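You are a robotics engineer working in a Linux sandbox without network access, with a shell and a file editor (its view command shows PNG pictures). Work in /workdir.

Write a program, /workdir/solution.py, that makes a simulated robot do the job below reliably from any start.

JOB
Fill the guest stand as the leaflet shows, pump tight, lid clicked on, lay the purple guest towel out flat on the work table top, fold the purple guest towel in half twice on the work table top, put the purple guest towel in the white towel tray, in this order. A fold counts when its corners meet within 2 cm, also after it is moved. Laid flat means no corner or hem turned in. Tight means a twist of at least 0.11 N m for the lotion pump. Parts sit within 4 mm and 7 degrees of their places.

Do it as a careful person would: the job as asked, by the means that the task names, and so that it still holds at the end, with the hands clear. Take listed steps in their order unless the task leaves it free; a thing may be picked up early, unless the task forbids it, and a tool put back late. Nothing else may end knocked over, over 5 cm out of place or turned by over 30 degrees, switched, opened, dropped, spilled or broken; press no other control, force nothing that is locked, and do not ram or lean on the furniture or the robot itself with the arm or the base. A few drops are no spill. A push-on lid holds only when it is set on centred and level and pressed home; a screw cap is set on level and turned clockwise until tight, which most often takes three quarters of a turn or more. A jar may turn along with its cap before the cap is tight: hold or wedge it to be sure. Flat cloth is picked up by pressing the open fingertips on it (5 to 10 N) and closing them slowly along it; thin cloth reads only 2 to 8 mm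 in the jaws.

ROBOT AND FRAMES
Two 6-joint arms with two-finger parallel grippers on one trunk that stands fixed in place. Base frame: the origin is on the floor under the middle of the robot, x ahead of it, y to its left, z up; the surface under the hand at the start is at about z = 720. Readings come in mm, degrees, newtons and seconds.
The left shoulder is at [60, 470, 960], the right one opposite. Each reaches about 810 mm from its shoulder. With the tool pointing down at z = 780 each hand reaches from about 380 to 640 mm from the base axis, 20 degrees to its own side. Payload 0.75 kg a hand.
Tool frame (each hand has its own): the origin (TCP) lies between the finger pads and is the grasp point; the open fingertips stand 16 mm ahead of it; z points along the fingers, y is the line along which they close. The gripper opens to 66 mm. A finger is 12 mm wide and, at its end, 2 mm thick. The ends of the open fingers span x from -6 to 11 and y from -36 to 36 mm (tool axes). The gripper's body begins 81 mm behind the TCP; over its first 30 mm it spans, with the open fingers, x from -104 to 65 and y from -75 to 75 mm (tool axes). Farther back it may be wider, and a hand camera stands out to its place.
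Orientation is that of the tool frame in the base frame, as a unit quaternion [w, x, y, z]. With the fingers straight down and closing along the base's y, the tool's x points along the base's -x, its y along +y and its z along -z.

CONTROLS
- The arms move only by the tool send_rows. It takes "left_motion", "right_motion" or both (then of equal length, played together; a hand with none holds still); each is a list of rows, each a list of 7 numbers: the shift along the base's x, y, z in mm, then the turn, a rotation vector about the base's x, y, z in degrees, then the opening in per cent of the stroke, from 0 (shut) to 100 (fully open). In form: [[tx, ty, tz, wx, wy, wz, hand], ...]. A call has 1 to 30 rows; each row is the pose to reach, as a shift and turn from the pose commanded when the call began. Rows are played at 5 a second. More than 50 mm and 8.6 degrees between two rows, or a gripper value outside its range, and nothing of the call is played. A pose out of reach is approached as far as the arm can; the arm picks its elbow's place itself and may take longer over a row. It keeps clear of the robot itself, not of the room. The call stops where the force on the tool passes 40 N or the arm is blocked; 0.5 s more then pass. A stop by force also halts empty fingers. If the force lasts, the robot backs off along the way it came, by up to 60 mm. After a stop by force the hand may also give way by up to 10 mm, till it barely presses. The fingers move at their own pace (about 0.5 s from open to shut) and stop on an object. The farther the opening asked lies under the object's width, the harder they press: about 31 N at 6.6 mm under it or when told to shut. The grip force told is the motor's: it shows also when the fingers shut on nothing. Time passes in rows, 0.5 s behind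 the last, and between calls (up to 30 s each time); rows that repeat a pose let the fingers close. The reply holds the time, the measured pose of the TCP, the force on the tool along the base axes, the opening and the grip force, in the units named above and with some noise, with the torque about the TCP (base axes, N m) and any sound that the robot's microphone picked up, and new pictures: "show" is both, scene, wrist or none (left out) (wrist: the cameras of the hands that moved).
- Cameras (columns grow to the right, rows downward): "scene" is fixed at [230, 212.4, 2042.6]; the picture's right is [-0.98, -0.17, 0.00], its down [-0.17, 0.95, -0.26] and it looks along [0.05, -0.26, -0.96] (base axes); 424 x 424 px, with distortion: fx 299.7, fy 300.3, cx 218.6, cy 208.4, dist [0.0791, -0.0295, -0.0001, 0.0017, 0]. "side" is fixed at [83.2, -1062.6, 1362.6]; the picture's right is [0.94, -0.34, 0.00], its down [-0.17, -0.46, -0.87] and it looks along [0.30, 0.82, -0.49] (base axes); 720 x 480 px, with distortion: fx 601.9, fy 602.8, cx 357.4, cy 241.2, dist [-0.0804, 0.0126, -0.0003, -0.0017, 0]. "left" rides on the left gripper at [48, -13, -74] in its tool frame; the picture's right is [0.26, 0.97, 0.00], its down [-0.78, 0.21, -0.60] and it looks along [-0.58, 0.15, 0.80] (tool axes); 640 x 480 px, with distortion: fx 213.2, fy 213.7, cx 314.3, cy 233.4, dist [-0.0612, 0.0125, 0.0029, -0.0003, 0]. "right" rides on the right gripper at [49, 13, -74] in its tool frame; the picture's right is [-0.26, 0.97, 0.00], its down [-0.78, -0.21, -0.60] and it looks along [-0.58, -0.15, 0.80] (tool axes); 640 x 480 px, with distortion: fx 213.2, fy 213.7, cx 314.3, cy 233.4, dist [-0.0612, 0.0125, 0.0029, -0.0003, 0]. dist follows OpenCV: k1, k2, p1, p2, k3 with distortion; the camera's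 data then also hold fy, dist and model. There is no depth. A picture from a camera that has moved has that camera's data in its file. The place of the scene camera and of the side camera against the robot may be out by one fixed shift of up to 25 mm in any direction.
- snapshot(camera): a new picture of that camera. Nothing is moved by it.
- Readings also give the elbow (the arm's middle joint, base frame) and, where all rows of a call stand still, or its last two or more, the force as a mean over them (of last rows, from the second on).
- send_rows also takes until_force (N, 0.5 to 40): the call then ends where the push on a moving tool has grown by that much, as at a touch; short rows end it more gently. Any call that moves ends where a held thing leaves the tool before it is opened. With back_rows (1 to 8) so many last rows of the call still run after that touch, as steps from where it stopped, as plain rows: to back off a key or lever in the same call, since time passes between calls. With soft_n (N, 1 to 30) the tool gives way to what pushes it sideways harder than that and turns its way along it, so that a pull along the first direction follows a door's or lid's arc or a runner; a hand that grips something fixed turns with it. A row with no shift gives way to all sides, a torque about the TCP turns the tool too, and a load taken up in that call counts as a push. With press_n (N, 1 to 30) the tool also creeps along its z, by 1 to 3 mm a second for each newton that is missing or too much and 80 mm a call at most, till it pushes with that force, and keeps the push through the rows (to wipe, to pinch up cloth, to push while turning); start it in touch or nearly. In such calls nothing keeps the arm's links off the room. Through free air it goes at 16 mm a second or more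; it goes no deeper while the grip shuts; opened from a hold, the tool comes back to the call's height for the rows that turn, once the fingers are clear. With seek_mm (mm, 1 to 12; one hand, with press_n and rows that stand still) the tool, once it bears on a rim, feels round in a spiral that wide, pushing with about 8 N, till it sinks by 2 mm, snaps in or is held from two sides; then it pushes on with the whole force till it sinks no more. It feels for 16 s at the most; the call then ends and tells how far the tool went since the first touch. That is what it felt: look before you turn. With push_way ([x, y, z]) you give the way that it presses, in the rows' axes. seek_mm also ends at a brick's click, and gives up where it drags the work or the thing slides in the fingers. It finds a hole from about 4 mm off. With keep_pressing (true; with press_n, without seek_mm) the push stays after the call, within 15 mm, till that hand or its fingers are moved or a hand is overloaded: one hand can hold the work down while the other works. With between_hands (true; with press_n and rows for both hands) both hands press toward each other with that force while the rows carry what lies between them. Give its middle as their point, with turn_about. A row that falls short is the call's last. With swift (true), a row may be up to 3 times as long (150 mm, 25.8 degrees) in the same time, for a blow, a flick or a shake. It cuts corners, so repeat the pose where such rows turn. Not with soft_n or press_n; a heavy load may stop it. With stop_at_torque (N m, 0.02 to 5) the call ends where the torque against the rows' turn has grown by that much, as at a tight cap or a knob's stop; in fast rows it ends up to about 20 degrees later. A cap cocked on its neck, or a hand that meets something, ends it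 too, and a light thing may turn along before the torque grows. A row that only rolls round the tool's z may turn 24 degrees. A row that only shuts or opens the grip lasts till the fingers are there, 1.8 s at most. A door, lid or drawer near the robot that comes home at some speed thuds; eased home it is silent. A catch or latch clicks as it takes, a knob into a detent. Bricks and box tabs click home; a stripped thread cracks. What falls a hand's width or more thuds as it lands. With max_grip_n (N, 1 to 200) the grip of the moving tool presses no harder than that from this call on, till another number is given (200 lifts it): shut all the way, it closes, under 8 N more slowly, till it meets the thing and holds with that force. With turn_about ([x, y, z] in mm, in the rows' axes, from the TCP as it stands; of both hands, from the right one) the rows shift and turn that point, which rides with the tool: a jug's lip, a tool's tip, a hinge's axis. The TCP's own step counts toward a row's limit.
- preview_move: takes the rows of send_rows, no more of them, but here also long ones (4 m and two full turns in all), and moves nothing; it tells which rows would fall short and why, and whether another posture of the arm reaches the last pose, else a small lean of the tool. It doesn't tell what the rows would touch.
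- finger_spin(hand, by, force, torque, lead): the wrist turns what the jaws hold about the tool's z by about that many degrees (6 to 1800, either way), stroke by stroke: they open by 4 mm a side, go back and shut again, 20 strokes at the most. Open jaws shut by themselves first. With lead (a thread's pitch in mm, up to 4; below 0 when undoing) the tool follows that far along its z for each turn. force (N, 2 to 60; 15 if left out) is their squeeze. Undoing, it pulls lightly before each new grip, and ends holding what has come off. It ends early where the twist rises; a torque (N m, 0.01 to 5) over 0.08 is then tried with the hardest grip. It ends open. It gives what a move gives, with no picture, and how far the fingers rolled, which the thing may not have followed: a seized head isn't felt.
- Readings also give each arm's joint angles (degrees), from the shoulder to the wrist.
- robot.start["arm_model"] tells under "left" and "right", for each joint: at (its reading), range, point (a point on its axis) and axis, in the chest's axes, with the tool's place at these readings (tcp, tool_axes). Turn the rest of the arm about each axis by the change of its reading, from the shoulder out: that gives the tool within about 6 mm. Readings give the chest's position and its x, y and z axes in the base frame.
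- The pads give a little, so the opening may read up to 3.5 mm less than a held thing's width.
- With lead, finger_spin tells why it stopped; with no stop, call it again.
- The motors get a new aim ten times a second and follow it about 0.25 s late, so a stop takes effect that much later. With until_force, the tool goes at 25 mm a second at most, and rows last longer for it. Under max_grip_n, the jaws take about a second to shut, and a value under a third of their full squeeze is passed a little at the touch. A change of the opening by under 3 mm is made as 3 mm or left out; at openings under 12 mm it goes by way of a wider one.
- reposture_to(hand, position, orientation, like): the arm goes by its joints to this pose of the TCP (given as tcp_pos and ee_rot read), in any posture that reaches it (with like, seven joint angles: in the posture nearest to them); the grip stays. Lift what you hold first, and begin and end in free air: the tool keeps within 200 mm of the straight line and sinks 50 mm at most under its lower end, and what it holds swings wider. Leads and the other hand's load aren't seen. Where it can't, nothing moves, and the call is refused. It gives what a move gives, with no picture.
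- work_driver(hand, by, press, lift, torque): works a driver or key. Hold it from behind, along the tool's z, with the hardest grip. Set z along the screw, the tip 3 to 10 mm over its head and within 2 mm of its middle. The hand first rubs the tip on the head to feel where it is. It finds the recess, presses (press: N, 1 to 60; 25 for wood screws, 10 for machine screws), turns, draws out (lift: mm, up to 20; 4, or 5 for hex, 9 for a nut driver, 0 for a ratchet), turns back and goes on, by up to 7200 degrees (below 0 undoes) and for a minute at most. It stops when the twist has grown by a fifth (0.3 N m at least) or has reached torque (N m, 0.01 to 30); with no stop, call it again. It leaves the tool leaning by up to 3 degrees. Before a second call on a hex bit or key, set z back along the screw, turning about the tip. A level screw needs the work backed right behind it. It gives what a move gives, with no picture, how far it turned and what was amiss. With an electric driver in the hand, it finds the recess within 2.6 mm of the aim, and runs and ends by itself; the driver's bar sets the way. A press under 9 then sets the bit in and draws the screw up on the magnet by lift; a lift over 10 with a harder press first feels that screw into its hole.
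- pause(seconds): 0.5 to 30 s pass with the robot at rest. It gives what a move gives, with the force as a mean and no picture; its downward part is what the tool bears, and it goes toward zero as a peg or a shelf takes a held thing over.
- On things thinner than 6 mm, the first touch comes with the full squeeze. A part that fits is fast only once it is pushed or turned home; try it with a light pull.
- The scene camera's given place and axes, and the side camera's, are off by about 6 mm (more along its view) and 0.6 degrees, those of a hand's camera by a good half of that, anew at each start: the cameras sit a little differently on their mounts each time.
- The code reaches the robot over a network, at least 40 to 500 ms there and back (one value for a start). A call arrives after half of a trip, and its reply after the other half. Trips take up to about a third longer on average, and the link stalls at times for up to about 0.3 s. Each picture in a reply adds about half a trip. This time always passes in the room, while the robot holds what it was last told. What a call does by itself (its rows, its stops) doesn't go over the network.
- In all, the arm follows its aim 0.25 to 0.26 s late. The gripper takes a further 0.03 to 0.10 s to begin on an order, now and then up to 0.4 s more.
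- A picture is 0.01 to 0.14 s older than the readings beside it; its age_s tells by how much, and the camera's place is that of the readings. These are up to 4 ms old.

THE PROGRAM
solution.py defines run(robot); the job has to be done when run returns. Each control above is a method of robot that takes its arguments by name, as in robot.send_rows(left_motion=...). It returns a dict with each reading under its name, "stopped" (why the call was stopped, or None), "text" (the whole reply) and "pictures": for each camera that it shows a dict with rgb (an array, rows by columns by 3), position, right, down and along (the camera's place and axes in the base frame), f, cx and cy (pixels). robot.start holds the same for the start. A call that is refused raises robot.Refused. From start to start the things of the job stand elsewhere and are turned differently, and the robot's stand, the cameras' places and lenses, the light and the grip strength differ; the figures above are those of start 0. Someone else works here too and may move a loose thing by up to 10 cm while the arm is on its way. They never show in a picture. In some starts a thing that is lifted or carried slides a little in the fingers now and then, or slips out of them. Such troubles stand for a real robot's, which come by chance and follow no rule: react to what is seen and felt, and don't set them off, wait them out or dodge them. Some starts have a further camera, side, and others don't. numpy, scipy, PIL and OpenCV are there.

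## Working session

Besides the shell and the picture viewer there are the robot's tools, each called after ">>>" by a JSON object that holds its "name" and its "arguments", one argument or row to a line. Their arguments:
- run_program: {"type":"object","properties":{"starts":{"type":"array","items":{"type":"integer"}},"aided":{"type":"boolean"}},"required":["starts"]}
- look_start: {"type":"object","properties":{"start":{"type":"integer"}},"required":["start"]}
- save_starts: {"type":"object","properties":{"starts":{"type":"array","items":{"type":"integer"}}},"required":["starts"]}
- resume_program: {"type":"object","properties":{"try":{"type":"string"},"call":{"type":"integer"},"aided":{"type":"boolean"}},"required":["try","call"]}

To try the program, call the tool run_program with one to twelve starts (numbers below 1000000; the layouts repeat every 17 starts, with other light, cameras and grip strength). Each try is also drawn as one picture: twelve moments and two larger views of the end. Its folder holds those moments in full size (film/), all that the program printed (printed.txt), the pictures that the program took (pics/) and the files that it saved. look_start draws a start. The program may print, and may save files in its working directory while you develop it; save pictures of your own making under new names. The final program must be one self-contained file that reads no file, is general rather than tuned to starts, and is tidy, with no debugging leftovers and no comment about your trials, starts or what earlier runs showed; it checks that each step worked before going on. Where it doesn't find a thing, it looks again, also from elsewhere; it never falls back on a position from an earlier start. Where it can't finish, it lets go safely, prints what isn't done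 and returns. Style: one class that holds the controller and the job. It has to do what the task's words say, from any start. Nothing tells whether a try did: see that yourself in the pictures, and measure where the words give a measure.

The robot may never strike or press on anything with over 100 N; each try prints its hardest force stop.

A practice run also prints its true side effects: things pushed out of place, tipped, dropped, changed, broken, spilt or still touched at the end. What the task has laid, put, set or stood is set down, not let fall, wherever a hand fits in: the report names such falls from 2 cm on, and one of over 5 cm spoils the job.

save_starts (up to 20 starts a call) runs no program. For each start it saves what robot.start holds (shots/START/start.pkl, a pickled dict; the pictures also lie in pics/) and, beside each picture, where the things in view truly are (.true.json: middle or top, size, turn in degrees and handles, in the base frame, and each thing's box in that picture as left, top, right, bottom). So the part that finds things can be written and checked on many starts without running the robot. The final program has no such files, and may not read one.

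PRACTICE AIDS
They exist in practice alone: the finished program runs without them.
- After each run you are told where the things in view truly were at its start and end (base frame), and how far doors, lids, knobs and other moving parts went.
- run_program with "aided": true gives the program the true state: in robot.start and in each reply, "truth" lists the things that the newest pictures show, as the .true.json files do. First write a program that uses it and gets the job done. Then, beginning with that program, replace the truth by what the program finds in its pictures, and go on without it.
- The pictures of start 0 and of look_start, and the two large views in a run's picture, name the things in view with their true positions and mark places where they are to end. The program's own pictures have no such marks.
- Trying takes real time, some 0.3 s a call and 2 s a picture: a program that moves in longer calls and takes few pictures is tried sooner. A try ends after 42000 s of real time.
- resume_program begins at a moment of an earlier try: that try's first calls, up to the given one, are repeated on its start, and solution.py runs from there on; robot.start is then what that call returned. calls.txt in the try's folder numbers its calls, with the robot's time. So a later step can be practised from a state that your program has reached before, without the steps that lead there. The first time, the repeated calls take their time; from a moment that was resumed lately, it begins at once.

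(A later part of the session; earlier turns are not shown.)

```bash
cd /workdir/dev; cat job_towel.py
```

```text
    # ------------------------------------------------------------ seeing and taking cloth

    def stand_by(self, hand):
        goal = tool_at([330, 360 * SIDE[hand], TABLE + 260], tool_axes())
        if np.linalg.norm(offset(goal, self.pose(hand))) > 20:
            self.travel(hand, goal, STROKE)

    def free_band(self, depth=SHORT):
        """Where the towel's near edge belongs, and the right and left ends of the free table behind it."""
        near = max(PEDESTAL[0] + 74, self.top_of('blue tray')[:, 0].min() - 10)
        tops = [np.r_[self.top_of('blue tray', 8), self.top_of('stand', 8)], self.top_of('white tray', 8)]
        right, left = (top[(top[:, 0] > near - 15) & (top[:, 0] < near + depth + 35), 1] for top in tops)
        return near, right.max(initial=-400), left.min(initial=400)

    def towel_place(self):
        """The middle of the towel's near edge when it lies flat between the trays, with room for a finger on its left."""
        near, right, left = self.free_band()
        spare = left - right - LONG
        return np.array([near, right + LONG / 2 + np.clip(spare - 48, min(18, spare / 2), 45)])

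    def see_towel(self, hand, point, level=TABLE + 3):
        """The towel's outline and corners, from as many views as it takes to see all of it."""
        self.stand_by(OTHER[hand])
        views, spot = [], np.array(point[:2])
        for heading in (0, 0, 25, -25, 50):
            views.append(self.look_down(hand, np.clip(spot, [270, -400], [600, 400]), 350, heading * -SIDE[hand]))
            outline, unsure = towel_outline(views, level)
            if len(outline) > 100 and not unsure.any():
                break
            if len(outline) > 100:
                spot = outline[np.argmax(sum(np.roll(unsure, k) * (40 - abs(k)) for k in range(-39, 40)))] - [10, 0]
            else:
                spot = point[:2] + turn([0, 0, 100 * len(views)])[:2, 0] * 130
        if len(outline) < 100:
            raise Trouble('the towel was not found')
        show_corners(outline, corners_of(outline, unsure)); peek(self, self.robot, 'seen')
        return outline, corners_of(outline, unsure)

    def see_corner(self, hand, point, within):
        """The corner that the hand's camera shows nearest to point, or None."""
        corners = [c for c in corners_of(*towel_outline([self.look(hand)])) if np.linalg.norm(c.point - point) < within]
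        return min(corners, key=lambda c: np.linalg.norm(c.point - point), default=None)

    def see_edge(self, point, outward, level):
        """From above it, the towel's edge near point that faces outward: its middle and which way it faces."""
        for height, ahead in ((150, 0), (190, 40), (190, -40)):
            spot = np.r_[point + ahead * outward, TABLE + height]
            self.travel('left', self.aloft('left', spot, angle_of(outward) - 90), STROKE, show=True)
            seen = towel_outline([self.look('left')], level)
            edge = edge_of(*seen, point, outward, 40)
            if edge:
                return middle_of(*seen, *edge), edge[1]
        raise Trouble("the towel's edge was not found")

    def cloth_grasp(self, hand, point, heading, leeway, opening=40, other=(), room=5):
        """The pose with both fingertips down on point that closes about across heading, clear of the other arm's points; or None."""
        bearing, options, other = self.bearing(hand, point), [], np.reshape(other, (-1, 3))
        points, in_tray = np.r_[self.obstacles(), self.top_of('blue tray', 8.0)], self.over('white tray', np.r_[point[:2], TABLE], -32)
        if in_tray:
            points = np.r_[points, self.top_of('white tray', 6.0)]
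            points = points[~self.over('white tray', points, -8)]
        points = np.r_[points + (points[:, :1] <= PEDESTAL[0]) * np.array([12, 0, 12]), other]
        if point[0] < self.free_band()[0] - 35:
            return None
        for way in heading + np.arange(-180, 180, 15):
            off, outward = abs(wrap(way - heading, 180)), abs(wrap(way - bearing))
            cost = off / leeway + outward / 90 + 1.5 * (abs(wrap(way - heading)) > 90)
            options += [(cost + abs(lean) / 15, way, lean) for lean in range(-24, 41, 4) if off <= 3 * leeway and outward < 150]
        for _, way, lean in sorted(options):
            pose = tool_at(np.r_[point[:2], TABLE + 3 + 4 * in_tray], tool_axes(way, lean))
            if self.reach(hand, apply(pose, WRIST)) < 610 and self.room(hand, lifted(pose, 5), opening, points) > room \
                    and cdist(forearm(self.arm[hand], pose), other).min(initial=np.inf) > 45 \
                    and all(self.room_in_joints(hand, lifted(pose, up)) > 3 for up in (-10, 70)):
                return pose
        return None

    def corner_grasp(self, hand, corner, toward, other=()):
        """A grasp for a corner: on the hem that leads toward a point if it lies clean, else round its tip, else farther along."""
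        along, across = sorted(corner.edges, key=lambda edge: edge @ (corner.point - toward))
        across = unit(across - across @ along * along)
        options = [(inset * along + 12 * across, along, 10 + inset / 8) for inset in (INSET, 35, 60, 85)]
        options.insert(1, (17 * corner.inward, corner.inward, 25))
        for shift, way, leeway in options[int(abs(corner.angle - 90) > 20 or corner.flaw > 7):]:
            grasp = self.cloth_grasp(hand, corner.point + shift, angle_of(way), leeway, other=other)
            if grasp is not None:
                return grasp
        return None

    def aloft(self, hand, point, heading):
        """The pose with the fingertips at point that leans away from the shoulder as little as its reach allows."""
        out, options = turn([0, 0, self.bearing(hand, point)]), []
        for lean in range(0, 70, 4):
            pose = tool_at(point, turn(-lean * out[:, 1]) @ tool_axes(heading))
            options.append((self.room_in_joints(hand, pose), pose))
            if options[-1][0] > 6:
                break
        return max(options, key=lambda option: option[0])[1]

    def reach(self, hand, point):
        return np.linalg.norm(point[..., :2] - self.arm[hand]['points'][0][:2], axis=-1)

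    def tips(self, hand):
        return apply(self.pose(hand), TIP)

    def span(self):
        return np.linalg.norm(self.tips('left') - self.tips('right'))

    def pinch(self, hand, grasp, opening, force, rise=12.0):
        """Press the open fingertips on the cloth, close them along it and lift; gives the thickness held."""
        self.move(hand, self.way_round(hand, self.pose(hand), lifted(grasp, rise + 35)) + [lifted(grasp, rise + 2)], opening, speed=80)
        self.settle(hand, lifted(grasp, rise), 3.0, 2)
        aim = self.pressing(hand, grasp[:3, 3] + [0, 0, 2], force)
        self.move(hand, frame(aim, grasp[:3, :3]), speed=20, touch=True, show=True)
        say('  pressed', hand, round(heading_of(grasp)), round(np.degrees(np.arccos(-grasp[2, 2]))), self.tips(hand) - apply(grasp, TIP), self.reply[hand + '_force'])
        self.grip({hand: 0}, int(opening / 4.4))
        self.adrift.add(hand)
        self.move(hand, lifted(self.pose(hand), 20), speed=40, show=True)
        say('  closed', self.gap(hand))
        return self.gap(hand)

    def take_corner(self, hand, corner, toward):
        """Pinch up a corner, by sight; gives how far from it the grasp lies."""
        for force in (10, 13, 16):
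            other = self.other_arm(hand)
            grasp = self.corner_grasp(hand, corner, toward, other)
            if grasp is None:
                break
            self.travel(hand, lifted(grasp, 75), STROKE, show=True)
            corner = self.see_corner(hand, corner.point, 45)
            grasp = corner and self.corner_grasp(hand, corner, toward, other)
            if grasp is None:
                break
            if self.pinch(hand, grasp, 40, force) > THIN:
                return np.linalg.norm(apply(grasp, TIP)[:2] - corner.point)
        raise Trouble('a corner of the towel could not be taken')

    def lead(self, stops, headings, opening=None, within=np.inf, **options):
        """Move fingertips through stops (x, y, height over the table); unless they are to open, they must keep the cloth."""
        for first in (0, -1):
            paths = {hand: [self.aloft(hand, np.add(stop, [0, 0, TABLE]), headings[hand]) for stop in stops[hand][first:]] for hand in stops}
            stopped = self.glide(paths, opening and dict.fromkeys(stops, opening), **{'speed': 80, **options})
            if not opening and min(map(self.gap, stops)) < THIN:
                raise Trouble('the towel slipped')
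            say('    led', len(self.robot.log), *[offset(self.pose(hand), paths[hand][-1])[:3] for hand in stops])
            if not stopped and (first or max(np.linalg.norm(offset(paths[hand][-1], self.pose(hand))[:3]) for hand in stops) < within):
                return
        raise Trouble(f'an arm was stopped: {stopped}')

    def release(self, points, headings, way, opening, sweep=((33, 8),)):
        """Open the fingers at points while they go on this way, so that they drag nothing back.

        The sweep (ahead, up) then strokes the hem out."""
        def stops(*steps):
            return {hand: [point + np.r_[ahead * way, rise] for ahead, rise in steps] for hand, point in points.items()}

        self.lead(stops((opening / 2 - 4, 0)), headings, opening, speed=20)
        self.lead(stops(*sweep, (sweep[-1][0], 80)), headings, opening, speed=50, show=True)

    def put_down(self):
        """Lower whatever cloth the hands hold onto the table and let go of it; a hand alone draws it a little to its side."""
        shut, near = [hand for hand in HANDS if self.opening[hand] == 0], self.towel_place()
        full, goals = [hand for hand in shut if self.gap(hand) > THIN], {}
        for hand in (hand for hand in HANDS if hand not in full and (full or hand in shut)):
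            self.grip({hand: max(45, self.opening[hand])})
            self.stand_by(hand)
        for hand in full:
            spot, farthest = self.tips(hand)[:2] - near + [0, 50 * SIDE[hand] * (len(full) == 1)], 120 + 130 * (self.tips(hand)[2] < TABLE + 70)
            goals[hand] = self.aloft(hand, np.r_[near + np.clip(spot, [50, -140], [farthest, 140]), TABLE + 25], self.heading(hand))
        if full:
            self.glide(goals, speed=60)
            self.grip(dict.fromkeys(full, 45))
            self.glide({hand: lifted(self.pose(hand), 80) for hand in full})

    # ------------------------------------------------------------ laying the towel out

    @staticmethod
    def making_way(pose, left, right):
        """Where the left hand, which has taken its corner at pose, waits while the right one takes the other."""
        shift = np.clip(260 - np.linalg.norm(left.point - right.point), 0, 60)
        return frame(pose[:3, 3] + [0, shift, min(shift, 20)], pose[:3, :3])

    def hands_for(self, ends):
        """Which hand best takes which of two corners, and how far from them both the grasps lie; None if there is no way."""
        options = [(np.inf, None)]
        for left, right in (pair for pair in (ends, ends[::-1]) if pair[0].point[1] > pair[1].point[1] - 40):
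            first = self.corner_grasp('left', left, right.point)
            if first is not None:
                taken = [arm_points('left', self.arm['left'], lifted(self.making_way(first, left, right), up)) for up in (-85, -30, 20)]
                second = self.corner_grasp('right', right, left.point, np.concatenate(taken) - [0, 8, 0])
                if second is not None:
                    miss = np.linalg.norm(apply(first, TIP)[:2] - left.point) + np.linalg.norm(apply(second, TIP)[:2] - right.point)
                    options.append((miss + (right.point[1] - left.point[1]) / 100, {'left': left, 'right': right}))
        return min(options, key=lambda option: option[0])

    def take_pair(self, pair):
        """Pinch up a corner with each hand; gives how far from them both the grasps lie."""
        left, right = pair['left'], pair['right']
        self.travel('right', self.aloft('right', np.r_[np.clip(right.point - [0, 70], [300, -400], [520, -280]), TABLE + 230], 50))
        miss = self.take_corner('left', left, right.point)
        waiting = self.making_way(self.pose('left'), left, right)
        if waiting[1, 3] > self.pose('left')[1, 3] + 3:
            self.move('left', [lifted(self.pose('left'), 15), waiting], speed=60)
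        return miss + self.take_corner('right', right, left.point)

    def spread(self):
        """With the towel in both hands: lift it, pull it taut and draw it down onto the table, toward the robot.

        Each hand faces along the hem about as it did when it took it, so that no corner is twisted. Held by a short
        hem it is laid aslant, so that both hands can get at a long one. Gives the length of cloth between the hands."""
        def both(*stops):
            return {hand: [turn([0, 0, slant]) @ [ahead, SIDE[hand] * width / 2, height] + np.r_[near, 0] for ahead, width, height in stops]
                    for hand in HANDS}

        near, slant, span, headings, lifts = self.towel_place(), 0, np.clip(self.span() - 15, 225, 345), {}, {}
        for hand in HANDS:
            away = abs(wrap(self.heading(hand) - angle_of(self.tips(OTHER[hand]) - self.tips(hand)))) > 100
            headings[hand], bearing = SIDE[hand] * (50 if away else -50), self.bearing(hand, self.tips(hand))
            halfway = (bearing + wrap(self.heading(hand) - bearing) + headings[hand]) / 2
            lifts[hand] = [lifted(self.pose(hand), 60), self.aloft(hand, self.tips(hand) + [0, SIDE[hand] * max(0, 130 - self.span() / 2), 130], halfway)]
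        self.glide(lifts)
        self.lead(both((160, span, 340), (160, span + 10, 340)), headings, speed=100)
        for span in np.arange(span + 25, 385, 15):
            before = self.span()
            self.lead(both((160, span, 340)), headings, speed=40, touch=True)
            say('  span', round(span), round(self.span() - before, 1), self.gap('left'), self.gap('right'))
            if self.span() - before < 9.8:
                break
        peek(self, self.robot, 'taut %s %.0f' % (list(headings.values()), self.span()))
        span = self.span() - 8
        hang, last = min(LONG - 25, SHORT * LONG / (span + 55)), min(span, LONG - 2 * INSET)
        if span > SHORT:
            headings = {hand: FACING[hand] if headings[hand] * FACING[hand] > 0 else headings[hand] for hand in HANDS}
        else:
            near, slant, headings = near + [40, -65], 20, {hand: headings[hand] + 20 for hand in HANDS}
        self.lead(both((370 - slant, span, hang + 10)), headings)
        self.call('pause', seconds=1)
        self.lead(both((260 - slant, span, hang - 35), (75, span, 50), (28, last, 12)), headings, within=8, show=True)
        self.release({hand: stops[0] for hand, stops in both((28, last, 12)).items()}, headings, -0.3 * turn([0, 0, slant])[:2, 0], 30)
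< truncated lines 240-307 >
...n(missed) < 4 and self.best_pair([(cost(ends), ends) for ends in combinations(corners, 2)])
                if pair:
                    missed += [corner.point for corner in pair.values()]
                    length, kept = self.take_pair(pair) + self.spread(), count(pair.values(), held)
                    held, turned, again = [self.tips(hand)[:2] for hand in HANDS], not kept, (again + 1) * (kept > 1)
                    say('  length', length)
                else:
                    corners = sorted((c for c in corners if count([c], missed) < 3), key=lambda c: doubt_in(c) + 25 * count([c], missed))
                    missed += [corner.point for corner in corners]
                    self.draw_out(self.take_anyhow(outline, corners))
                    held = []
                missed = []
            except Trouble as trouble:
                print(trouble)
                self.put_down()
        raise Trouble('the towel would not lie flat')

    def best_pair(self, options):
        """Of (cost, two corners), the cheapest that can be taken, counting in how well; by hand, or None."""
        least, best = np.inf, None
        for cost, ends in sorted(options, key=lambda option: option[0]):
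            if cost + 8 < least and np.linalg.norm(ends[0].point - ends[1].point) > 170:
                miss, pair = self.hands_for(ends)
                if cost + miss / 4 < least:
                    least, best = cost + miss / 4, pair
        return best

    def far_corners(self, outline, corners):
        """The far corners, by hand, if the towel lies flat and crosswise with nothing turned in and can be taken there.

        The camera's scale may be out, so a little less is asked each time that laying it anew has shown much the same."""
        sides = rectangle_of(corners)
        if not sides or np.abs(sides[1] - [LONG, SHORT, LONG, SHORT]).max() > 20 + min(4, self.near_misses):
            return None
        far, doubts, self.near_misses = sides[0], 1 / (1 + 0.6 * self.near_misses), self.near_misses + 1
        say('  sides', sides[1])
        if area_of(outline) < (0.93 + 0.03 * doubts) * LONG * SHORT or max(c.flaw for c in corners) > 10.5 - 2.5 * doubts:
            return None
        for hand in HANDS:
            grasp = self.corner_grasp(hand, far[hand], far[OTHER[hand]].point)
            if grasp is None or np.linalg.norm(apply(grasp, TIP)[:2] - far[hand].point) > 25 or abs(wrap(heading_of(grasp) - FACING[hand])) > 30:
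                return None
        return far

    # ------------------------------------------------------------ folding the towel and putting it away

    def fold_lengthwise(self, far):
        """Bring the far corners onto the near ones, which makes a strip.

        The towel is first pulled taut, which shows how deep each hand has bitten into it. It folds like paper,
        so the hands keep square to its lower half; how high they go sets where it folds."""
        def both(*stops):
            points = [np.c_[middle + np.outer([span / 2, -span / 2], left) + np.outer(ahead, out), height * np.ones(2)] for ahead, height in stops]
            return dict(zip(HANDS, np.swapaxes(points, 0, 1))), {hand: askew[hand] + angle_of(out) for hand in HANDS}

        def see_near_edge():
            ends = np.array([self.see_near_corner(hand, middle + (SIDE[hand] * LONG / 2 + STAGGER) * left, out, SIDE[hand] * left) for hand in HANDS])
            along = unit(ends[0] - ends[1])
            peek(self, self.robot, 'top %s' % np.round(ends).tolist())
            return ends, ends.mean(0) - STAGGER * along, np.array([along[1], -along[0]]), along

        self.take_pair(far)
        tips, span = [self.tips(hand)[:2] for hand in HANDS], self.span()
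        left = unit(tips[0] - tips[1])
        out = np.array([left[1], -left[0]])
        askew = {hand: self.heading(hand) - angle_of(out) for hand in HANDS}
        middle = np.mean(tips, 0) - (SHORT - 28) * out
        middle += max(10.0, self.free_band()[0] + 12 + abs(left[0]) * LONG / 2 - middle[0]) * out
        self.lead(*both((SHORT - 28, 22)))
        tips = [self.tips(hand)[:2] for hand in HANDS]
        self.lead(*both((SHORT - 75, 58), (SHORT - 118, 80)), speed=60, show=True)
        corners, middle, out, left = see_near_edge()
        deep = np.clip(SHORT - 15 - (tips - corners) @ out, -8, 25)
        top = 98 - deep.clip(0)
        say('NOTE deep', deep)
        self.lead(*both((145, top), (125, top - 2), (78, 0.72 * top)), speed=60, show=True)
        corners, middle, out, left = see_near_edge()
        points, headings = both((26 + 0.3 * deep, 18))
        self.lead(points, headings, within=4, speed=60, show=True)
        peek(self, self.robot, 'down')
        self.hem = list(corners)
        self.release({hand: points[hand][0] for hand in HANDS}, headings, -out, 32)

    def see_strip(self):
        """The middle of the towel's left end and which way that faces, if it lies folded once; else None."""
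        outline = self.see_towel('right', self.towel_place() + [70, 0], TABLE + 9)[0]
        end, outward, size = box_of(outline, [0, 1])
        say('  strip', size, round(area_of(outline) / size.prod(), 2))
        if abs(size[0] - LONG - 5) > 22 or abs(size[1] - 2 * HALF_STRIP) > 14 or area_of(outline) < 0.85 * size.prod():
            return None
        return end, outward

    def see_near_corner(self, hand, point, out, aside):
        """Where the towel's near edge and its side meet, if the hand's camera shows them, else point; the corner itself may be curled."""
        seen = towel_outline([self.look(hand)])
        near = edge_of(*seen, point - 45 * aside, -out, 30)
        side = near and edge_of(*seen, near[0] + 45 * aside + 55 * out, aside, 30)
        if not side:
            say('NOTE near corner unseen', hand)
            return point
        return near[0] + (side[0] - near[0]) @ aside * (aside - near[1] @ aside / (near[1] @ out) * out)

    def end_grasp(self, end, outward, bite):
        """A grasp with one finger beyond the strip's end, as near to its middle as there is room, and its opening."""
        for beyond, aside, room in ((10, 0, 5), (6, 0, 1), (6, 15, 1), (6, -15, 1), (5, 0, -4), (5, 30, -4), (5, -30, -4)):
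            point = end + (beyond - bite) / 2 * outward + aside * np.array([-outward[1], outward[0]])
            grasp = self.cloth_grasp('left', point, angle_of(outward) - 90, 1, bite + beyond, room=room)
            if grasp is not None:
                return grasp, bite + beyond
        raise Trouble("there is no room for a finger at the towel's end")

    def take_end(self, end, outward):
        """Pinch up both layers at the strip's end; gives the way along the strip and how the grasp lies off its middle."""
        for bite, force in ((BITE, 9), (BITE, 12), (BITE + 5, 14)):
            end, outward = self.see_edge(end, outward, TABLE + 6)
            grasp, opening = self.end_grasp(end, outward, bite)
            if self.pinch('left', grasp, opening, force, 20) > 5:
                aside = apply(grasp, TIP)[:2] - end
                return -outward, aside - aside @ outward * outward
            self.move('left', lifted(grasp, 10), speed=40)
            self.grip({'left': 40}, 6)
            self.move('left', lifted(grasp, 60))
        raise Trouble('the folded towel could not be taken by its end')

    def fold_across(self, end, outward):
        """Bring the strip's left end onto its right end; tells whether that came out true.

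        The strip is first drawn within easy reach."""
        def along(*stops):
            return {'left': [np.r_[end + aside - back * way, height] for back, height in stops]}, {'left': angle_of(way) + 90}

        self.stand_by('right')
        way, aside = self.take_end(end, outward)
        say('NOTE aside', aside.round(), self.gap('left'))
        end = self.tips('left')[:2] - aside + (LONG - BITE) * way
        drag = max(0.0, min(-110, self.free_band(SHORT / 2)[2] - FOLDED - 31) - end[1])
        end = end - drag * way
        self.lead(*along((LONG - BITE - drag + 10, 60), (LONG - BITE - 5, 65), (245, 114), (175, 122)), show=True)
        end, way = self.see_end(end, way)
        say('NOTE h', round(self.tips('left')[2] - TABLE))
        self.lead(*along((115, 88), (SPRING + 25, 46)), speed=60, show=True)
        for slide in (16, 7):
            say('NOTE slid', round((self.see_end(end, way)[0] - end) @ way))
            end = end + np.clip((self.see_end(end, way)[0] - end) @ way, -5, slide) * way
            points, heading = along((SPRING, 26))
            self.lead(points, heading, within=4, speed=40, show=True)
        say('NOTE short', round((self.see_end(end, way)[0] - self.tips('left')[:2]) @ way - SPRING)); peek(self, self.robot, 'down')
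        self.release({'left': points['left'][-1]}, heading, way, 42, ((19, 20), (45, 28)))
        self.call('pause', seconds=2)
        end, way = self.see_end(end, way, TABLE + 12)
        fold, outward = self.see_edge(end - FOLDED * way, -way, TABLE + 14)
        say('  folded', (end - fold) @ way); peek(self, self.robot, 'FOLDED')
        self.fold = fold, outward
        return abs((end - fold) @ way - FOLDED - 3) < 14 and self.corners_meet()

    def see_end(self, end, way, level=TABLE + 6):
        """The middle of the strip's right end and which way it faces, brought up to date if the left hand sees it from where it is."""
        seen = towel_outline([self.look('left')], level)
        edge = edge_of(*seen, end, way, 45)
        if not edge: say('NOTE end unseen')
        return (middle_of(*seen, *edge), edge[1]) if edge else (end, way)

    def see_folded(self, fold, outward):
        """Find the twice folded towel, whose fold is about there; gives its outline and its size."""
        outline = self.see_towel('left', fold - FOLDED / 2 * outward, TABLE + 16)[0]
        *self.fold, size = box_of(outline, outward)
        return outline, size

    def see_layers(self, height=180, aside=0):
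        """The corners of the folded towel's layers, as far as they show from above."""
        point, axes = stack_of(*self.fold)
        self.stand_by(OTHER[self.hand_for(point)])
        view = self.look_down(self.hand_for(point), point - 5 * axes.sum(0), height, angle_of(axes.sum(0)) + aside)
        return layer_corners(view, point, axes, self.bed(point, 0) + 13)

    def corners_meet(self):
        """Whether the folded towel's corners meet; as a shadow may pass for a hem, it is looked at twice if need be."""
        for height, aside in ((180, 0), (165, -25)):
            corners = self.see_layers(height, aside)
            say('NOTE layers', len(corners), round(cdist(corners, corners).max(initial=0)), len(self.robot.log))
            if len(corners) and cdist(corners, corners).max() < MEETING:
                return True
        return False

    def take_upper(self, point, axes):
        """Pinch up the upper layers at the folded towel's corner, feeling for the height at which the others stay; gives the hand or None."""
        corner = SimpleNamespace(point=point, edges=axes, inward=unit(axes.sum(0)), angle=90, flaw=0)
        hand, height = self.hand_for(point), 16
        grasp = self.corner_grasp(hand, corner, self.fold[0])
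        if grasp is None:
            return None
        self.stand_by(OTHER[hand])
        self.travel(hand, lifted(grasp, 90), 40)
        for most in (6.5, 6.5, 9.5, 9.5, STROKE, STROKE):
            gap = self.pinch(hand, lifted(grasp, height), 40, 3, 40 - height)
            peek(self, self.robot, 'upper %d' % height)
            if 2.8 < gap < most:
                return hand
            self.grip({hand: 40}, 5)
            height += 4 if gap > 2.8 else -5
        return None

    def unfold(self):
        """Lift the twice folded towel by a corner and draw it out on the table."""
        outline = self.see_folded(*self.fold)[0]
        hand = self.take_upper(*stack_of(*self.fold)) or self.take_anyhow(outline, [])
        self.fold, self.hem = None, []
        self.draw_out(hand)

    def fold_towel(self):
        """Lay the towel out and fold it twice; a strip from an earlier attempt is kept if it is still in shape."""
        if self.fold:
            self.unfold()
        strip = self.hem and self.see_strip()
        if not strip:
            self.fold_lengthwise(self.flatten())
            strip = self.see_strip()
        if not strip:
            raise Trouble('the first fold came out crooked')
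        if not self.fold_across(*strip):
            raise Trouble('the second fold came out crooked')

    def draw_into_tray(self, fold, outward):
        """Take the towel by its fold and draw it over the rim into the tray; hanging, its layers would part."""
        def along(*stops):
            return {'left': [np.r_[tray[:2, 3] + ahead * way, height] for ahead, height in stops
                             if ahead > min(60, (fold - tray[:2, 3]) @ way)]}

        point = fold - (BITE - 10) / 2 * outward
        point = np.r_[point, self.bed(point, -32) + 5]
        grasp = tool_at(point, self.aloft('left', point, angle_of(outward) - 90)[:3, :3] @ turn([9, 0, 0]))
        if self.pinch('left', grasp, BITE + 10, 5, 35) < 3:
            raise Trouble('the folded towel could not be taken')
        self.look('left')
        tray = self.board('white tray')
        way = max((sign * tray[:2, k] for sign in (1, -1) for k in (0, 1)), key=lambda way: way @ (tray[:2, 3] - fold + 900 * outward))
        self.move('left', lifted(self.pose('left'), TABLE + 65 - self.tips('left')[2]))
        self.lead(along((-125, 70), (-30, 70), (50, 60), (76, 45), (67, 25)), {'left': angle_of(way) - 90}, within=6, speed=60, show=True)
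        self.move('left', lifted(self.pose('left'), TABLE + 12 - self.tips('left')[2]), speed=20, touch=True)
        self.grip({'left': 46}, 10)
        self.move('left', lifted(self.pose('left'), 110), show=True)
        peek(self, self.robot, 'TRAY')

    def stow_towel(self):
        """Put the folded towel into the tray, and see that all of it lies there and is still folded."""
        for _ in range(4):
            try:
                self.draw_into_tray(*self.see_edge(*self.fold, TABLE + 15))
            except Trouble as trouble:
                print(trouble)
                self.put_down()
            outline, size = self.see_folded(self.tips('left')[:2], turn([0, 0, self.heading('left')])[:2, 1])
            say('NOTE stowed', size, np.abs(apply(inverse(self.board('white tray')), np.c_[outline, 0 * outline[:, 0]])).max(0))
            if (np.abs(size - [FOLDED + 2, 2 * HALF_STRIP]) > [22, 18]).any() or not self.corners_meet():
                raise Trouble("the towel's layers have shifted")
            if self.over('white tray', np.c_[outline, np.full(len(outline), TABLE)], 2).all():
                return
        raise Trouble('the towel would not go into the tray')

    def put_towel_away(self):
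        self.fold_towel()
        self.stow_towel()
```

```bash
cd /workdir/dev; sed -n 238,310p job_towel.py; cat e25.py; cat e22.py; cat job_main.py
```

```text
        self.lead(both((260 - slant, span, hang - 35), (75, span, 50), (28, last, 12)), headings, within=8, show=True)
        self.release({hand: stops[0] for hand, stops in both((28, last, 12)).items()}, headings, -0.3 * turn([0, 0, slant])[:2, 0], 30)
        return span

    def draw_out(self, hand):
        """Let the towel hang from one hand, and draw it down across the table so that its corners show."""
        near, side = self.towel_place(), SIDE[hand]
        self.move(hand, lifted(self.pose(hand), 100))
        spots = (np.clip(self.tips(hand)[:2] - near, [70, -250], [240, 280]), [190, -130 * side], [90, 150 * side])
        stops = [np.r_[near + spot, height] for spot, height in zip(spots, (330, 430, 12))]
        self.lead({hand: stops[:1]}, {hand: self.heading(hand)}, speed=100)
        self.lead({hand: stops[1:2]}, FACING, speed=100)
        self.call('pause', seconds=1.5)
        self.lead({hand: stops[2:]}, FACING)
        self.release({hand: stops[2]}, FACING, np.zeros(2), 36)

    def take_anyhow(self, outline, corners):
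        """Pinch up the first of the corners that can be had, or else any part of the hem; gives the hand."""
        for corner, hand in product(corners, HANDS[::-1]):
            if self.corner_grasp(hand, corner, corner.point) is not None:
                self.stand_by(OTHER[hand])
                self.take_corner(hand, corner, corner.point)
                return hand
        for inside, k in product((12, 45), self.chance.choice(len(outline), 25)):
            along = unit(outline[k] - outline[k - 8])
            point = outline[k - 4] + inside * np.array([-along[1], along[0]])
            hand = self.hand_for(point)
            grasp = self.cloth_grasp(hand, point, angle_of(along), 10)
            if grasp is not None:
                self.stand_by(OTHER[hand])
                self.travel(hand, lifted(grasp, 75), 40)
                if self.pinch(hand, grasp, 40, 12, 20) > THIN:
                    return hand
                break
        raise Trouble('the towel could not be pinched up')

    def hand_for(self, point):
        return 'left' if point[1] > self.towel_place()[1] + 60 else 'right'

    def bed(self, point, margin):
        """The height of what the towel lies on at point: the table, the tray's floor or, outside margin, its rim."""
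        spot = np.r_[point, TABLE]
        return TABLE + (3 if self.over('white tray', spot, margin) else 34 * self.over('white tray', spot, -margin))

    def flatten(self):
        """Lay the towel out flat between the trays; gives its far corners.

        It takes a long hem to do so. Once that is found it is kept while that helps; after a short hem or a
        diagonal, one of the two corners is changed. The longer this takes, the more is left to chance."""
        def count(ends, points):
            return sum(np.linalg.norm(end.point - point) < 65 for end, point in product(ends, points))

        def cost(ends):
            beyond, kept = np.linalg.norm(ends[0].point - ends[1].point) - LONG, min(2, count(ends, held))
            return sum(map(doubt_in, ends)) + max(beyond / 2, -beyond / 5) + keeping[kept] + 25 * count(ends, missed) + \
                (20 * again if kept == 2 else 28 * (not on_outline(outline, *ends))) + self.chance.uniform(0, np.clip(6 * (attempt - 4), 0, 36))

        held, length, turned, again, missed = self.hem, LONG, True, 0, []
        for attempt in range(24):
            try:
                outline, corners = self.see_towel('right', self.towel_place() + [70, 0])
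                far = self.far_corners(outline, corners)
                if far:
                    return far
                share = area_of(outline) / (LONG * SHORT)
                if length < LONG - 40 or (attempt and share < 0.62):
                    keeping = (30, 0, 70)
                else:
                    keeping = (25, 30, 0) if turned and share < 0.93 else (0, 30, 15)
                pair = len(missed) < 4 and self.best_pair([(cost(ends), ends) for ends in combinations(corners, 2)])
                if pair:
                    missed += [corner.point for corner in pair.values()]
                    length, kept = self.take_pair(pair) + self.spread(), count(pair.values(), held)
class Cap(Exception): pass
def body(J, L):
    resumed = J.reply['time'] > 1
    call, cap = J.call, [J.reply['time'] + 420 if resumed else 1400]
    def capped(*a, **k):
        if J.reply['time'] > cap[0]: raise Cap()
        return call(*a, **k)
    J.call = capped
    global mark
    old = mark
    def mark(J, L):
        kept = {k: J.__dict__.pop(k) for k in ('call',)}; n = old(J, L); J.__dict__.update(kept); return n
    try:
        if resumed:
            J.chance = np.random.default_rng(0); J.hem = [np.array([256, -257.]), np.array([245, 85.])]; J.flatten(); say('NOTE flat'); return
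        calib(J)
        try:
            J.fold_towel()
            if int(L.start['pictures']['left']['f'] * 10) % 2: J.stow_towel()
        except Trouble as t: print(t); J.free_hands()
        say('NOTE forced', J.reply['time'])
        J.attempt(J.put_towel_away); J.stand_by('left'); peek(J, L, 'END')
    except Cap: say('NOTE capped'); print('CAPPED')
def run(robot): dev(robot, body)
class Cap(Exception): pass
def body(J, L):
    call, cap = J.call, [1300]
    def capped(*a, **k):
        if J.reply['time'] > cap[0]: raise Cap()
        return call(*a, **k)
    J.call = capped; find = J.find_towel_tray; began = []
    def towel(): cap[0] = J.reply['time'] + 1100; began.append(1); return find()
    J.find_towel_tray = towel
    global mark
    old = mark
    def mark(J, L):
        kept = {k: J.__dict__.pop(k) for k in ('call', 'find_towel_tray')}; n = old(J, L); J.__dict__.update(kept); return n
    try: J.work()
    except Cap: say('NOTE capped'); print('CAPPED')
    except Exception as e: print('CRASH', repr(e)); say(traceback.format_exc())
    if not began:
        cap[0] = 1e9; J.load = None; J.grip({'right': STROKE}); J.move('right', lifted(J.pose('right'), 80))
        J.attempt(towel); J.attempt(J.fold_towel); J.stow_towel()
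def run(robot): dev(robot, body)

    # ------------------------------------------------------------ the whole job

    def free_hands(self):
        """Set down what the hands still hold and open them; a thing that was lost is noted where it fell."""
        if not self.load:
            self.put_down()
        elif not self.holds():
            self.note(self.load, np.r_[self.load_foot()[:2], self.ground(self.load_foot())])
            self.load = None
            self.grip({'right': STROKE})
        elif self.load not in ('pump', 'brush'):
            self.move('right', lifted(self.pose('right'), 20), speed=40)
            self.set_aside(self.spare_spot(self.load))
        elif self.load == 'pump' and np.linalg.norm(self.load_foot() - self.place_of('pump')) < 25:
            self.let_go()
        else:
            self.put_back()

    def attempt(self, step, *names):
        """Do a step; where it goes wrong, free the hands and begin it again."""
        for count in range(14 if step == self.put_towel_away else 6):
            try:
                if count:
                    self.free_hands()
                return step(*names)
            except Trouble as trouble:
                print(trouble); say('NOTE', trouble, len(self.robot.log), self.reply['time'])
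        raise Trouble('a step went wrong again and again')

    def find_towel_tray(self):
        self.locate_board('left', 'white tray', [420, 280])
        self.look_down('left', self.board('white tray')[:2, 3] + [-30, -130], 230, -50)

    def work(self):
        steps = [('find the things', self.survey),
                 ('stand the mug in its well', self.seat, 'mug'),
                 ('stand the flask in its well', self.seat, 'flask'),
                 ('set the pump on the flask', self.set_pump),
                 ('screw the pump tight', self.screw_pump),
                 ('turn the nozzle to the front', self.face_nozzle),
                 ('take the lid off the stand', self.park, 'lid'),
                 ('stand the toothbrush in its socket', self.stand_brush),
                 ('turn the bristles', self.face_bristles),
                 ('stand the pot in its well', self.seat, 'pot'),
                 ('stand the dish in its well', self.seat, 'dish'),
                 ('click the lid on', self.close_pot),
                 ('lay the soap in its dish', self.lay_soap),
                 ('find the towel tray', self.find_towel_tray),
                 ('lay the towel out, fold it twice and put it in its tray', self.put_towel_away)]
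        try:
            while steps:
                say('==', steps[0][0], '(%d)' % mark(self, self.robot), self.reply['time'])
                self.attempt(*steps[0][1:])
                steps.pop(0)
                if len(steps) == 2: self.look_down('right', self.board('stand')[:3, 3]); say('STAND', [rel(self.robot, n)[5:] for n in list(NAMES)[:8]])
        except (Trouble, self.robot.Refused) as trouble:
            print(f'Given up: {trouble}. Not done: {", ".join(step[0] for step in steps)}.'); say('NOTE given up', trouble)
        for step, *names in [(self.free_hands,)] + [(self.stand_by, hand) for hand in HANDS]:
            try:
                step(*names)
            except (Trouble, self.robot.Refused) as trouble:
                print(trouble)


def run(robot):
    Job(robot).work()
```

```bash
cd /workdir/dev; for s in 55 56 60 82 83 74 75 76 77 78 81; do echo == $s; grep -hE "NOTE layers|FOLDED.*SPREAD|crooked|  folded|NOTE short|TRAY.*SPREAD|shifted" ../runs/057_start$s/log.txt ../runs/057_start$s/printed.txt | cut -c1-200 | head -30; done 2>&1 | head -150; python t92.py 057 | tail -40
```

```text
== 55
NOTE short -1
  folded 178.0
FOLDED SPREAD 18.0 142 (142) [[278, -117, 743], [274, -127, 724], [264, -129, 735], [275, -125, 740]] 0.27 752.0 gap 65.8 65.5
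NOTE layers 24 22 144
NOTE layers 18 24 145
NOTE short 6
  folded 177.4800966492682
FOLDED SPREAD 16.0 352 (352) [[255, -131, 733], [259, -131, 738], [263, -117, 746], [261, -133, 726]] 0.26 751.0 gap 65.8 63.7
NOTE layers 21 22 354
NOTE layers 15 21 355
NOTE the second fold came out crooked 355 929.1
the second fold came out crooked
the second fold came out crooked
== 56
NOTE short 18
  folded 190.27154296936124
FOLDED SPREAD 37.0 124 (124) [[296, -135, 742], [286, -171, 723], [271, -158, 726], [297, -145, 742]] 0.28 759.0 gap 65.5 65.9
NOTE layers 27 39 126
NOTE layers 24 40 127
NOTE short 17
  folded 189.4169681038563
FOLDED SPREAD 21.0 368 (368) [[290, -163, 736], [290, -148, 739], [287, -142, 744], [290, -163, 729]] 0.27 757.0 gap 65.9 65.9
NOTE layers 6 22 370
NOTE layers 15 22 371
NOTE the second fold came out crooked 371 1033.9
the second fold came out crooked
the second fold came out crooked
== 60
NOTE short 2
  folded 180.11955591697972
FOLDED SPREAD 14.0 224 (224) [[267, -117, 746], [266, -128, 723], [263, -130, 731], [264, -131, 737]] 0.26 752.0 gap 63.4 63.7
NOTE layers 19 20 226
NOTE short 6
  folded 179.02457049511872
FOLDED SPREAD 17.0 362 (362) [[275, -118, 733], [280, -125, 734], [286, -109, 744], [282, -121, 725]] 0.27 753.0 gap 65.9 63.4
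NOTE layers 15 23 364
NOTE layers 14 22 365
NOTE the second fold came out crooked 365 1062.5
the second fold came out crooked
== 82
NOTE short 10
  folded 180.0
FOLDED SPREAD 35.0 364 (364) [[293, -113, 772], [282, -140, 723], [277, -129, 740], [309, -118, 762]] 0.26 772.0 gap 65.6 65.6
NOTE layers 15 37 366
NOTE layers 14 37 367
the second fold came out crooked
== 83
NOTE short 5
  folded 175.97279201933267
FOLDED SPREAD 13.0 143 (143) [[284, -127, 748], [279, -132, 723], [273, -134, 729], [276, -133, 735]] 0.26 756.0 gap 63.6 66.0
NOTE layers 13 17 145
NOTE short 5
  folded 176.40175148837235
FOLDED SPREAD 13.0 326 (326) [[272, -131, 734], [283, -134, 739], [277, -123, 747], [278, -131, 726]] 0.26 752.0 gap 66.0 66.0
NOTE layers 21 15 328
TRAY SPREAD 29.0 341 (341) [[340, 173, 738], [351, 175, 742], [328, 193, 748], [344, 173, 731]] 0.26 757.0 gap 45.6 66.0
NOTE layers 23 35 345
NOTE layers 20 32 346
NOTE the towel's layers have shifted 346 1062.3
the towel's layers have shifted
== 74
NOTE short 1
  folded 179.81955593504793
FOLDED SPREAD 14.0 120 (120) [[272, -109, 737], [278, -120, 733], [277, -115, 723], [279, -106, 750]] 0.26 755.0 gap 63.5 63.7
NOTE layers 26 18 122
NOTE short 1
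  folded 178.91372252093348
FOLDED SPREAD 8.0 284 (284) [[288, -119, 724], [286, -114, 745], [282, -114, 738], [283, -118, 732]] 0.26 755.0 gap 65.9 65.9
NOTE layers 7 3 286
TRAY SPREAD 6.0 298 (298) [[378, 236, 729], [375, 241, 749], [375, 241, 742], [376, 240, 736]] 0.25 763.0 gap 45.9 65.9
NOTE layers 6 4 302
== 75
NOTE short 5
  folded 178.81306043199882
FOLDED SPREAD 18.0 144 (144) [[282, -125, 743], [279, -135, 724], [271, -138, 732], [269, -137, 738]] 0.27 754.0 gap 65.7 64.1
NOTE layers 15 21 146
NOTE layers 11 20 147
NOTE short 7
  folded 181.1288418174591
FOLDED SPREAD 15.0 298 (298) [[272, -129, 734], [273, -127, 744], [279, -116, 745], [276, -125, 724]] 0.26 753.0 gap 66.1 63.7
NOTE layers 13 17 300
TRAY SPREAD 10.0 314 (314) [[395, 258, 736], [396, 257, 745], [404, 263, 749], [399, 259, 730]] 0.26 757.0 gap 46.1 63.7
NOTE layers 18 17 319
== 76
NOTE short 3
  folded 179.37467908566268
FOLDED SPREAD 12.0 177 (177) [[274, -127, 729], [267, -117, 730], [268, -118, 746], [267, -121, 725]] 0.26 752.0 gap 65.8 66.0
NOTE layers 7 13 179
NOTE short 2
  folded 181.97413125002186
FOLDED SPREAD 19.0 452 (452) [[267, -122, 726], [259, -112, 748], [268, -119, 746], [276, -120, 739]] 0.26 753.0 gap 66.0 66.0
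NOTE layers 9 16 454
TRAY SPREAD 13.0 468 (468) [[397, 185, 731], [388, 191, 746], [400, 185, 744], [399, 187, 737]] 0.26 760.0 gap 45.9 66.0
NOTE layers 12 18 473
== 77
NOTE short 5
  folded 181.26865746475812
FOLDED SPREAD 17.0 139 (139) [[266, -113, 730], [265, -130, 731], [279, -121, 743], [266, -113, 724]] 0.26 755.0 gap 65.9 65.5
NOTE layers 12 22 141
NOTE layers 12 22 142
NOTE short 3
  folded 181.2548939598224
FOLDED SPREAD 11.0 304 (304) [[268, -114, 745], [268, -120, 723], [263, -123, 730], [260, -122, 739]] 0.26 752.0 gap 66.1 63.5
NOTE layers 17 17 306
TRAY SPREAD 9.0 318 (318) [[403, 207, 749], [410, 201, 728], [404, 201, 734], [401, 200, 742]] 0.26 757.0 gap 45.9 63.5
NOTE layers 12 9 322
the second fold came out crooked
== 78
NOTE short 5
  folded 180.0507127488356
FOLDED SPREAD 12.0 155 (155) [[292, -130, 723], [287, -120, 751], [290, -130, 736], [289, -132, 731]] 0.27 757.0 gap 66.1 66.1
NOTE layers 15 16 157
NOTE short 12
  folded 180.46550929199302
FOLDED SPREAD 14.0 312 (312) [[282, -137, 737], [282, -144, 730], [282, -138, 724], [283, -130, 748]] 0.26 753.0 gap 65.7 65.7
NOTE layers 12 15 314
TRAY SPREAD 14.0 328 (328) [[427, 159, 741], [426, 154, 735], [426, 153, 729], [425, 167, 752]] 0.26 759.0 gap 46.4 65.7
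NOTE layers 15 15 333
== 81
NOTE short 1
  folded 191.54523207817635
FOLDED SPREAD 31.0 172 (172) [[254, -181, 729], [271, -207, 729], [256, -186, 738], [260, -182, 723]] 0.28 753.0 gap 65.8 63.5
NOTE layers 11 27 174
NOTE layers 12 27 175
NOTE short 1
  folded 181.8781193810774
FOLDED SPREAD 39.0 343 (343) [[278, -184, 747], [258, -177, 723], [246, -186, 729], [240, -194, 740]] 0.26 766.0 gap 65.9 65.9
NOTE layers 12 45 345
NOTE layers 13 46 346
NOTE the second fold came out crooked 346 935.0
NOTE short 13
  folded 185.39760685082777
FOLDED SPREAD 13.0 482 (482) [[294, -201, 730], [306, -205, 734], [304, -195, 743], [300, -198, 724]] 0.27 751.0 gap 65.9 64.0
NOTE layers 15 15 484
TRAY SPREAD 11.0 496 (496) [[297, 73, 735], [307, 69, 740], [304, 78, 748], [299, 74, 729]] 0.26 760.0 gap 46.6 64.0
NOTE layers 14 14 500
the second fold came out crooked
the second fold came out crooked
057 55 R,L  -4, -3  -1, -9 | B-A C-D flap -10, -2  -3, -8   8,  7 short -1 | 18 ['10.4']
057 55 R,L  -6, -1  -6, -9 | B-A C-D flap  -6,  2  -5,-14   3,  8 short  6 | 16 ['7.5']
057 56 R,L -16, 19   6,-17 | B-A C-D flap -12, 16  -1,-10  22, 21 short 18 | 37 ['5.0', '9.7']
057 56 R,L   0, -1   3,-13 | B-A C-D flap   0,  0   3, -6  -2, 18 short 17 | 21 ['6.5']
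057 60 R,L  -3, -4  -7, -7 | B-A C-D flap  -3, -2  -4,-14   1,  5 short  2 | 14 ['7.9']
057 60 R,L  -8,  2  -8, -9 | B-A C-D flap  -7,  3  -5,-16   4,  3 short  6 | 17 ['7.9']
057 74 R,L  10, -3  -2,-13 | B-A C-D flap   1, -5  -7, -3  -3, 10 short  1 | 14 ['8.2']
057 74 R,L   1,  2  -3,-14 | B-A C-D flap  -5,  1  -4, -0  -2,  4 short  1 |  8 6.0 ['6.7']
057 75 R,L  -4, -4 -18, -9 | B-A C-D flap  -8, -2 -14,-11   1,  5 short  5 | 18 ['7.9']
057 75 R,L  -2, -5  -8, -9 | B-A C-D flap  -4, -4  -6,-11   2,  6 short  7 | 15 10.0 ['8.8']
057 76 R,L   5, -7  10,-13 | B-A C-D flap   7, -6  -1,  1  -3,  6 short  3 | 12 ['6.8']
057 76 R,L   9,  2   6,-10 | B-A C-D flap   9,  2   9, -7  -8,  6 short  2 | 19 13.0 ['6.5']
057 77 R,L  -1, -0 -19,-15 | B-A C-D flap   0,  0 -14, -9   6,-12 short  5 | 17 ['7.7']
057 77 R,L  -3, -4  -1,-12 | B-A C-D flap  -5, -3  -8, -8  -1,  4 short  3 | 11 9.0 ['6.5']
057 78 R,L   2, -2  -0,-18 | B-A C-D flap  -3, -2   3,-10  -2,  6 short  5 | 12 ['8.0']
057 78 R,L   5, -6   1,-10 | B-A C-D flap   0, -6  -1, -7   0,  8 short 12 | 14 14.0 ['6.1']
057 81 R,L  -5, -0  10,  1 | B-A C-D flap  -6,  2  13,-23   5,-16 short  1 | 31 ['9.9']
057 81 R,L  -5, -9 -43,-19 | B-A C-D flap -13, -8 -39, -6   6, -8 short  1 | 39 ['9.9']
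057 81 R,L  -6, -4   1,-14 | B-A C-D flap  -6, -3   2,-10   8, -0 short 13 | 13 11.0 ['6.1']
057 82 R,L  -3, 11  18,-12 | B-A C-D flap  -5, 11  16, -5  22, 19 short 10 | 35 ['6.2']
057 83 R,L  -2, -2   4,-13 | B-A C-D flap  -6, -2  -8, -6   4,  3 short  5 | 13 ['6.0']
057 83 R,L  -0, -1   4,-12 | B-A C-D flap  -6,  0   6,-11   5,  2 short  5 | 13 29.0 ['7.8']
[ -1.6  -0.9  -2.5 -11.7  -4.   -0.4  -3.1  -8.9   3.5   4.7   5.8]
[ -2.5  -2.   -0.7 -12.2  -5.1  -1.7  -3.7  -8.6   2.6   5.5   5. ]
[ 5.6  5.9 12.1  4.2  5.3  5.2 10.7  5.   7.   8.5  5.1]
[ -0.7 -17.5] [ 0.9 -0.6]
```

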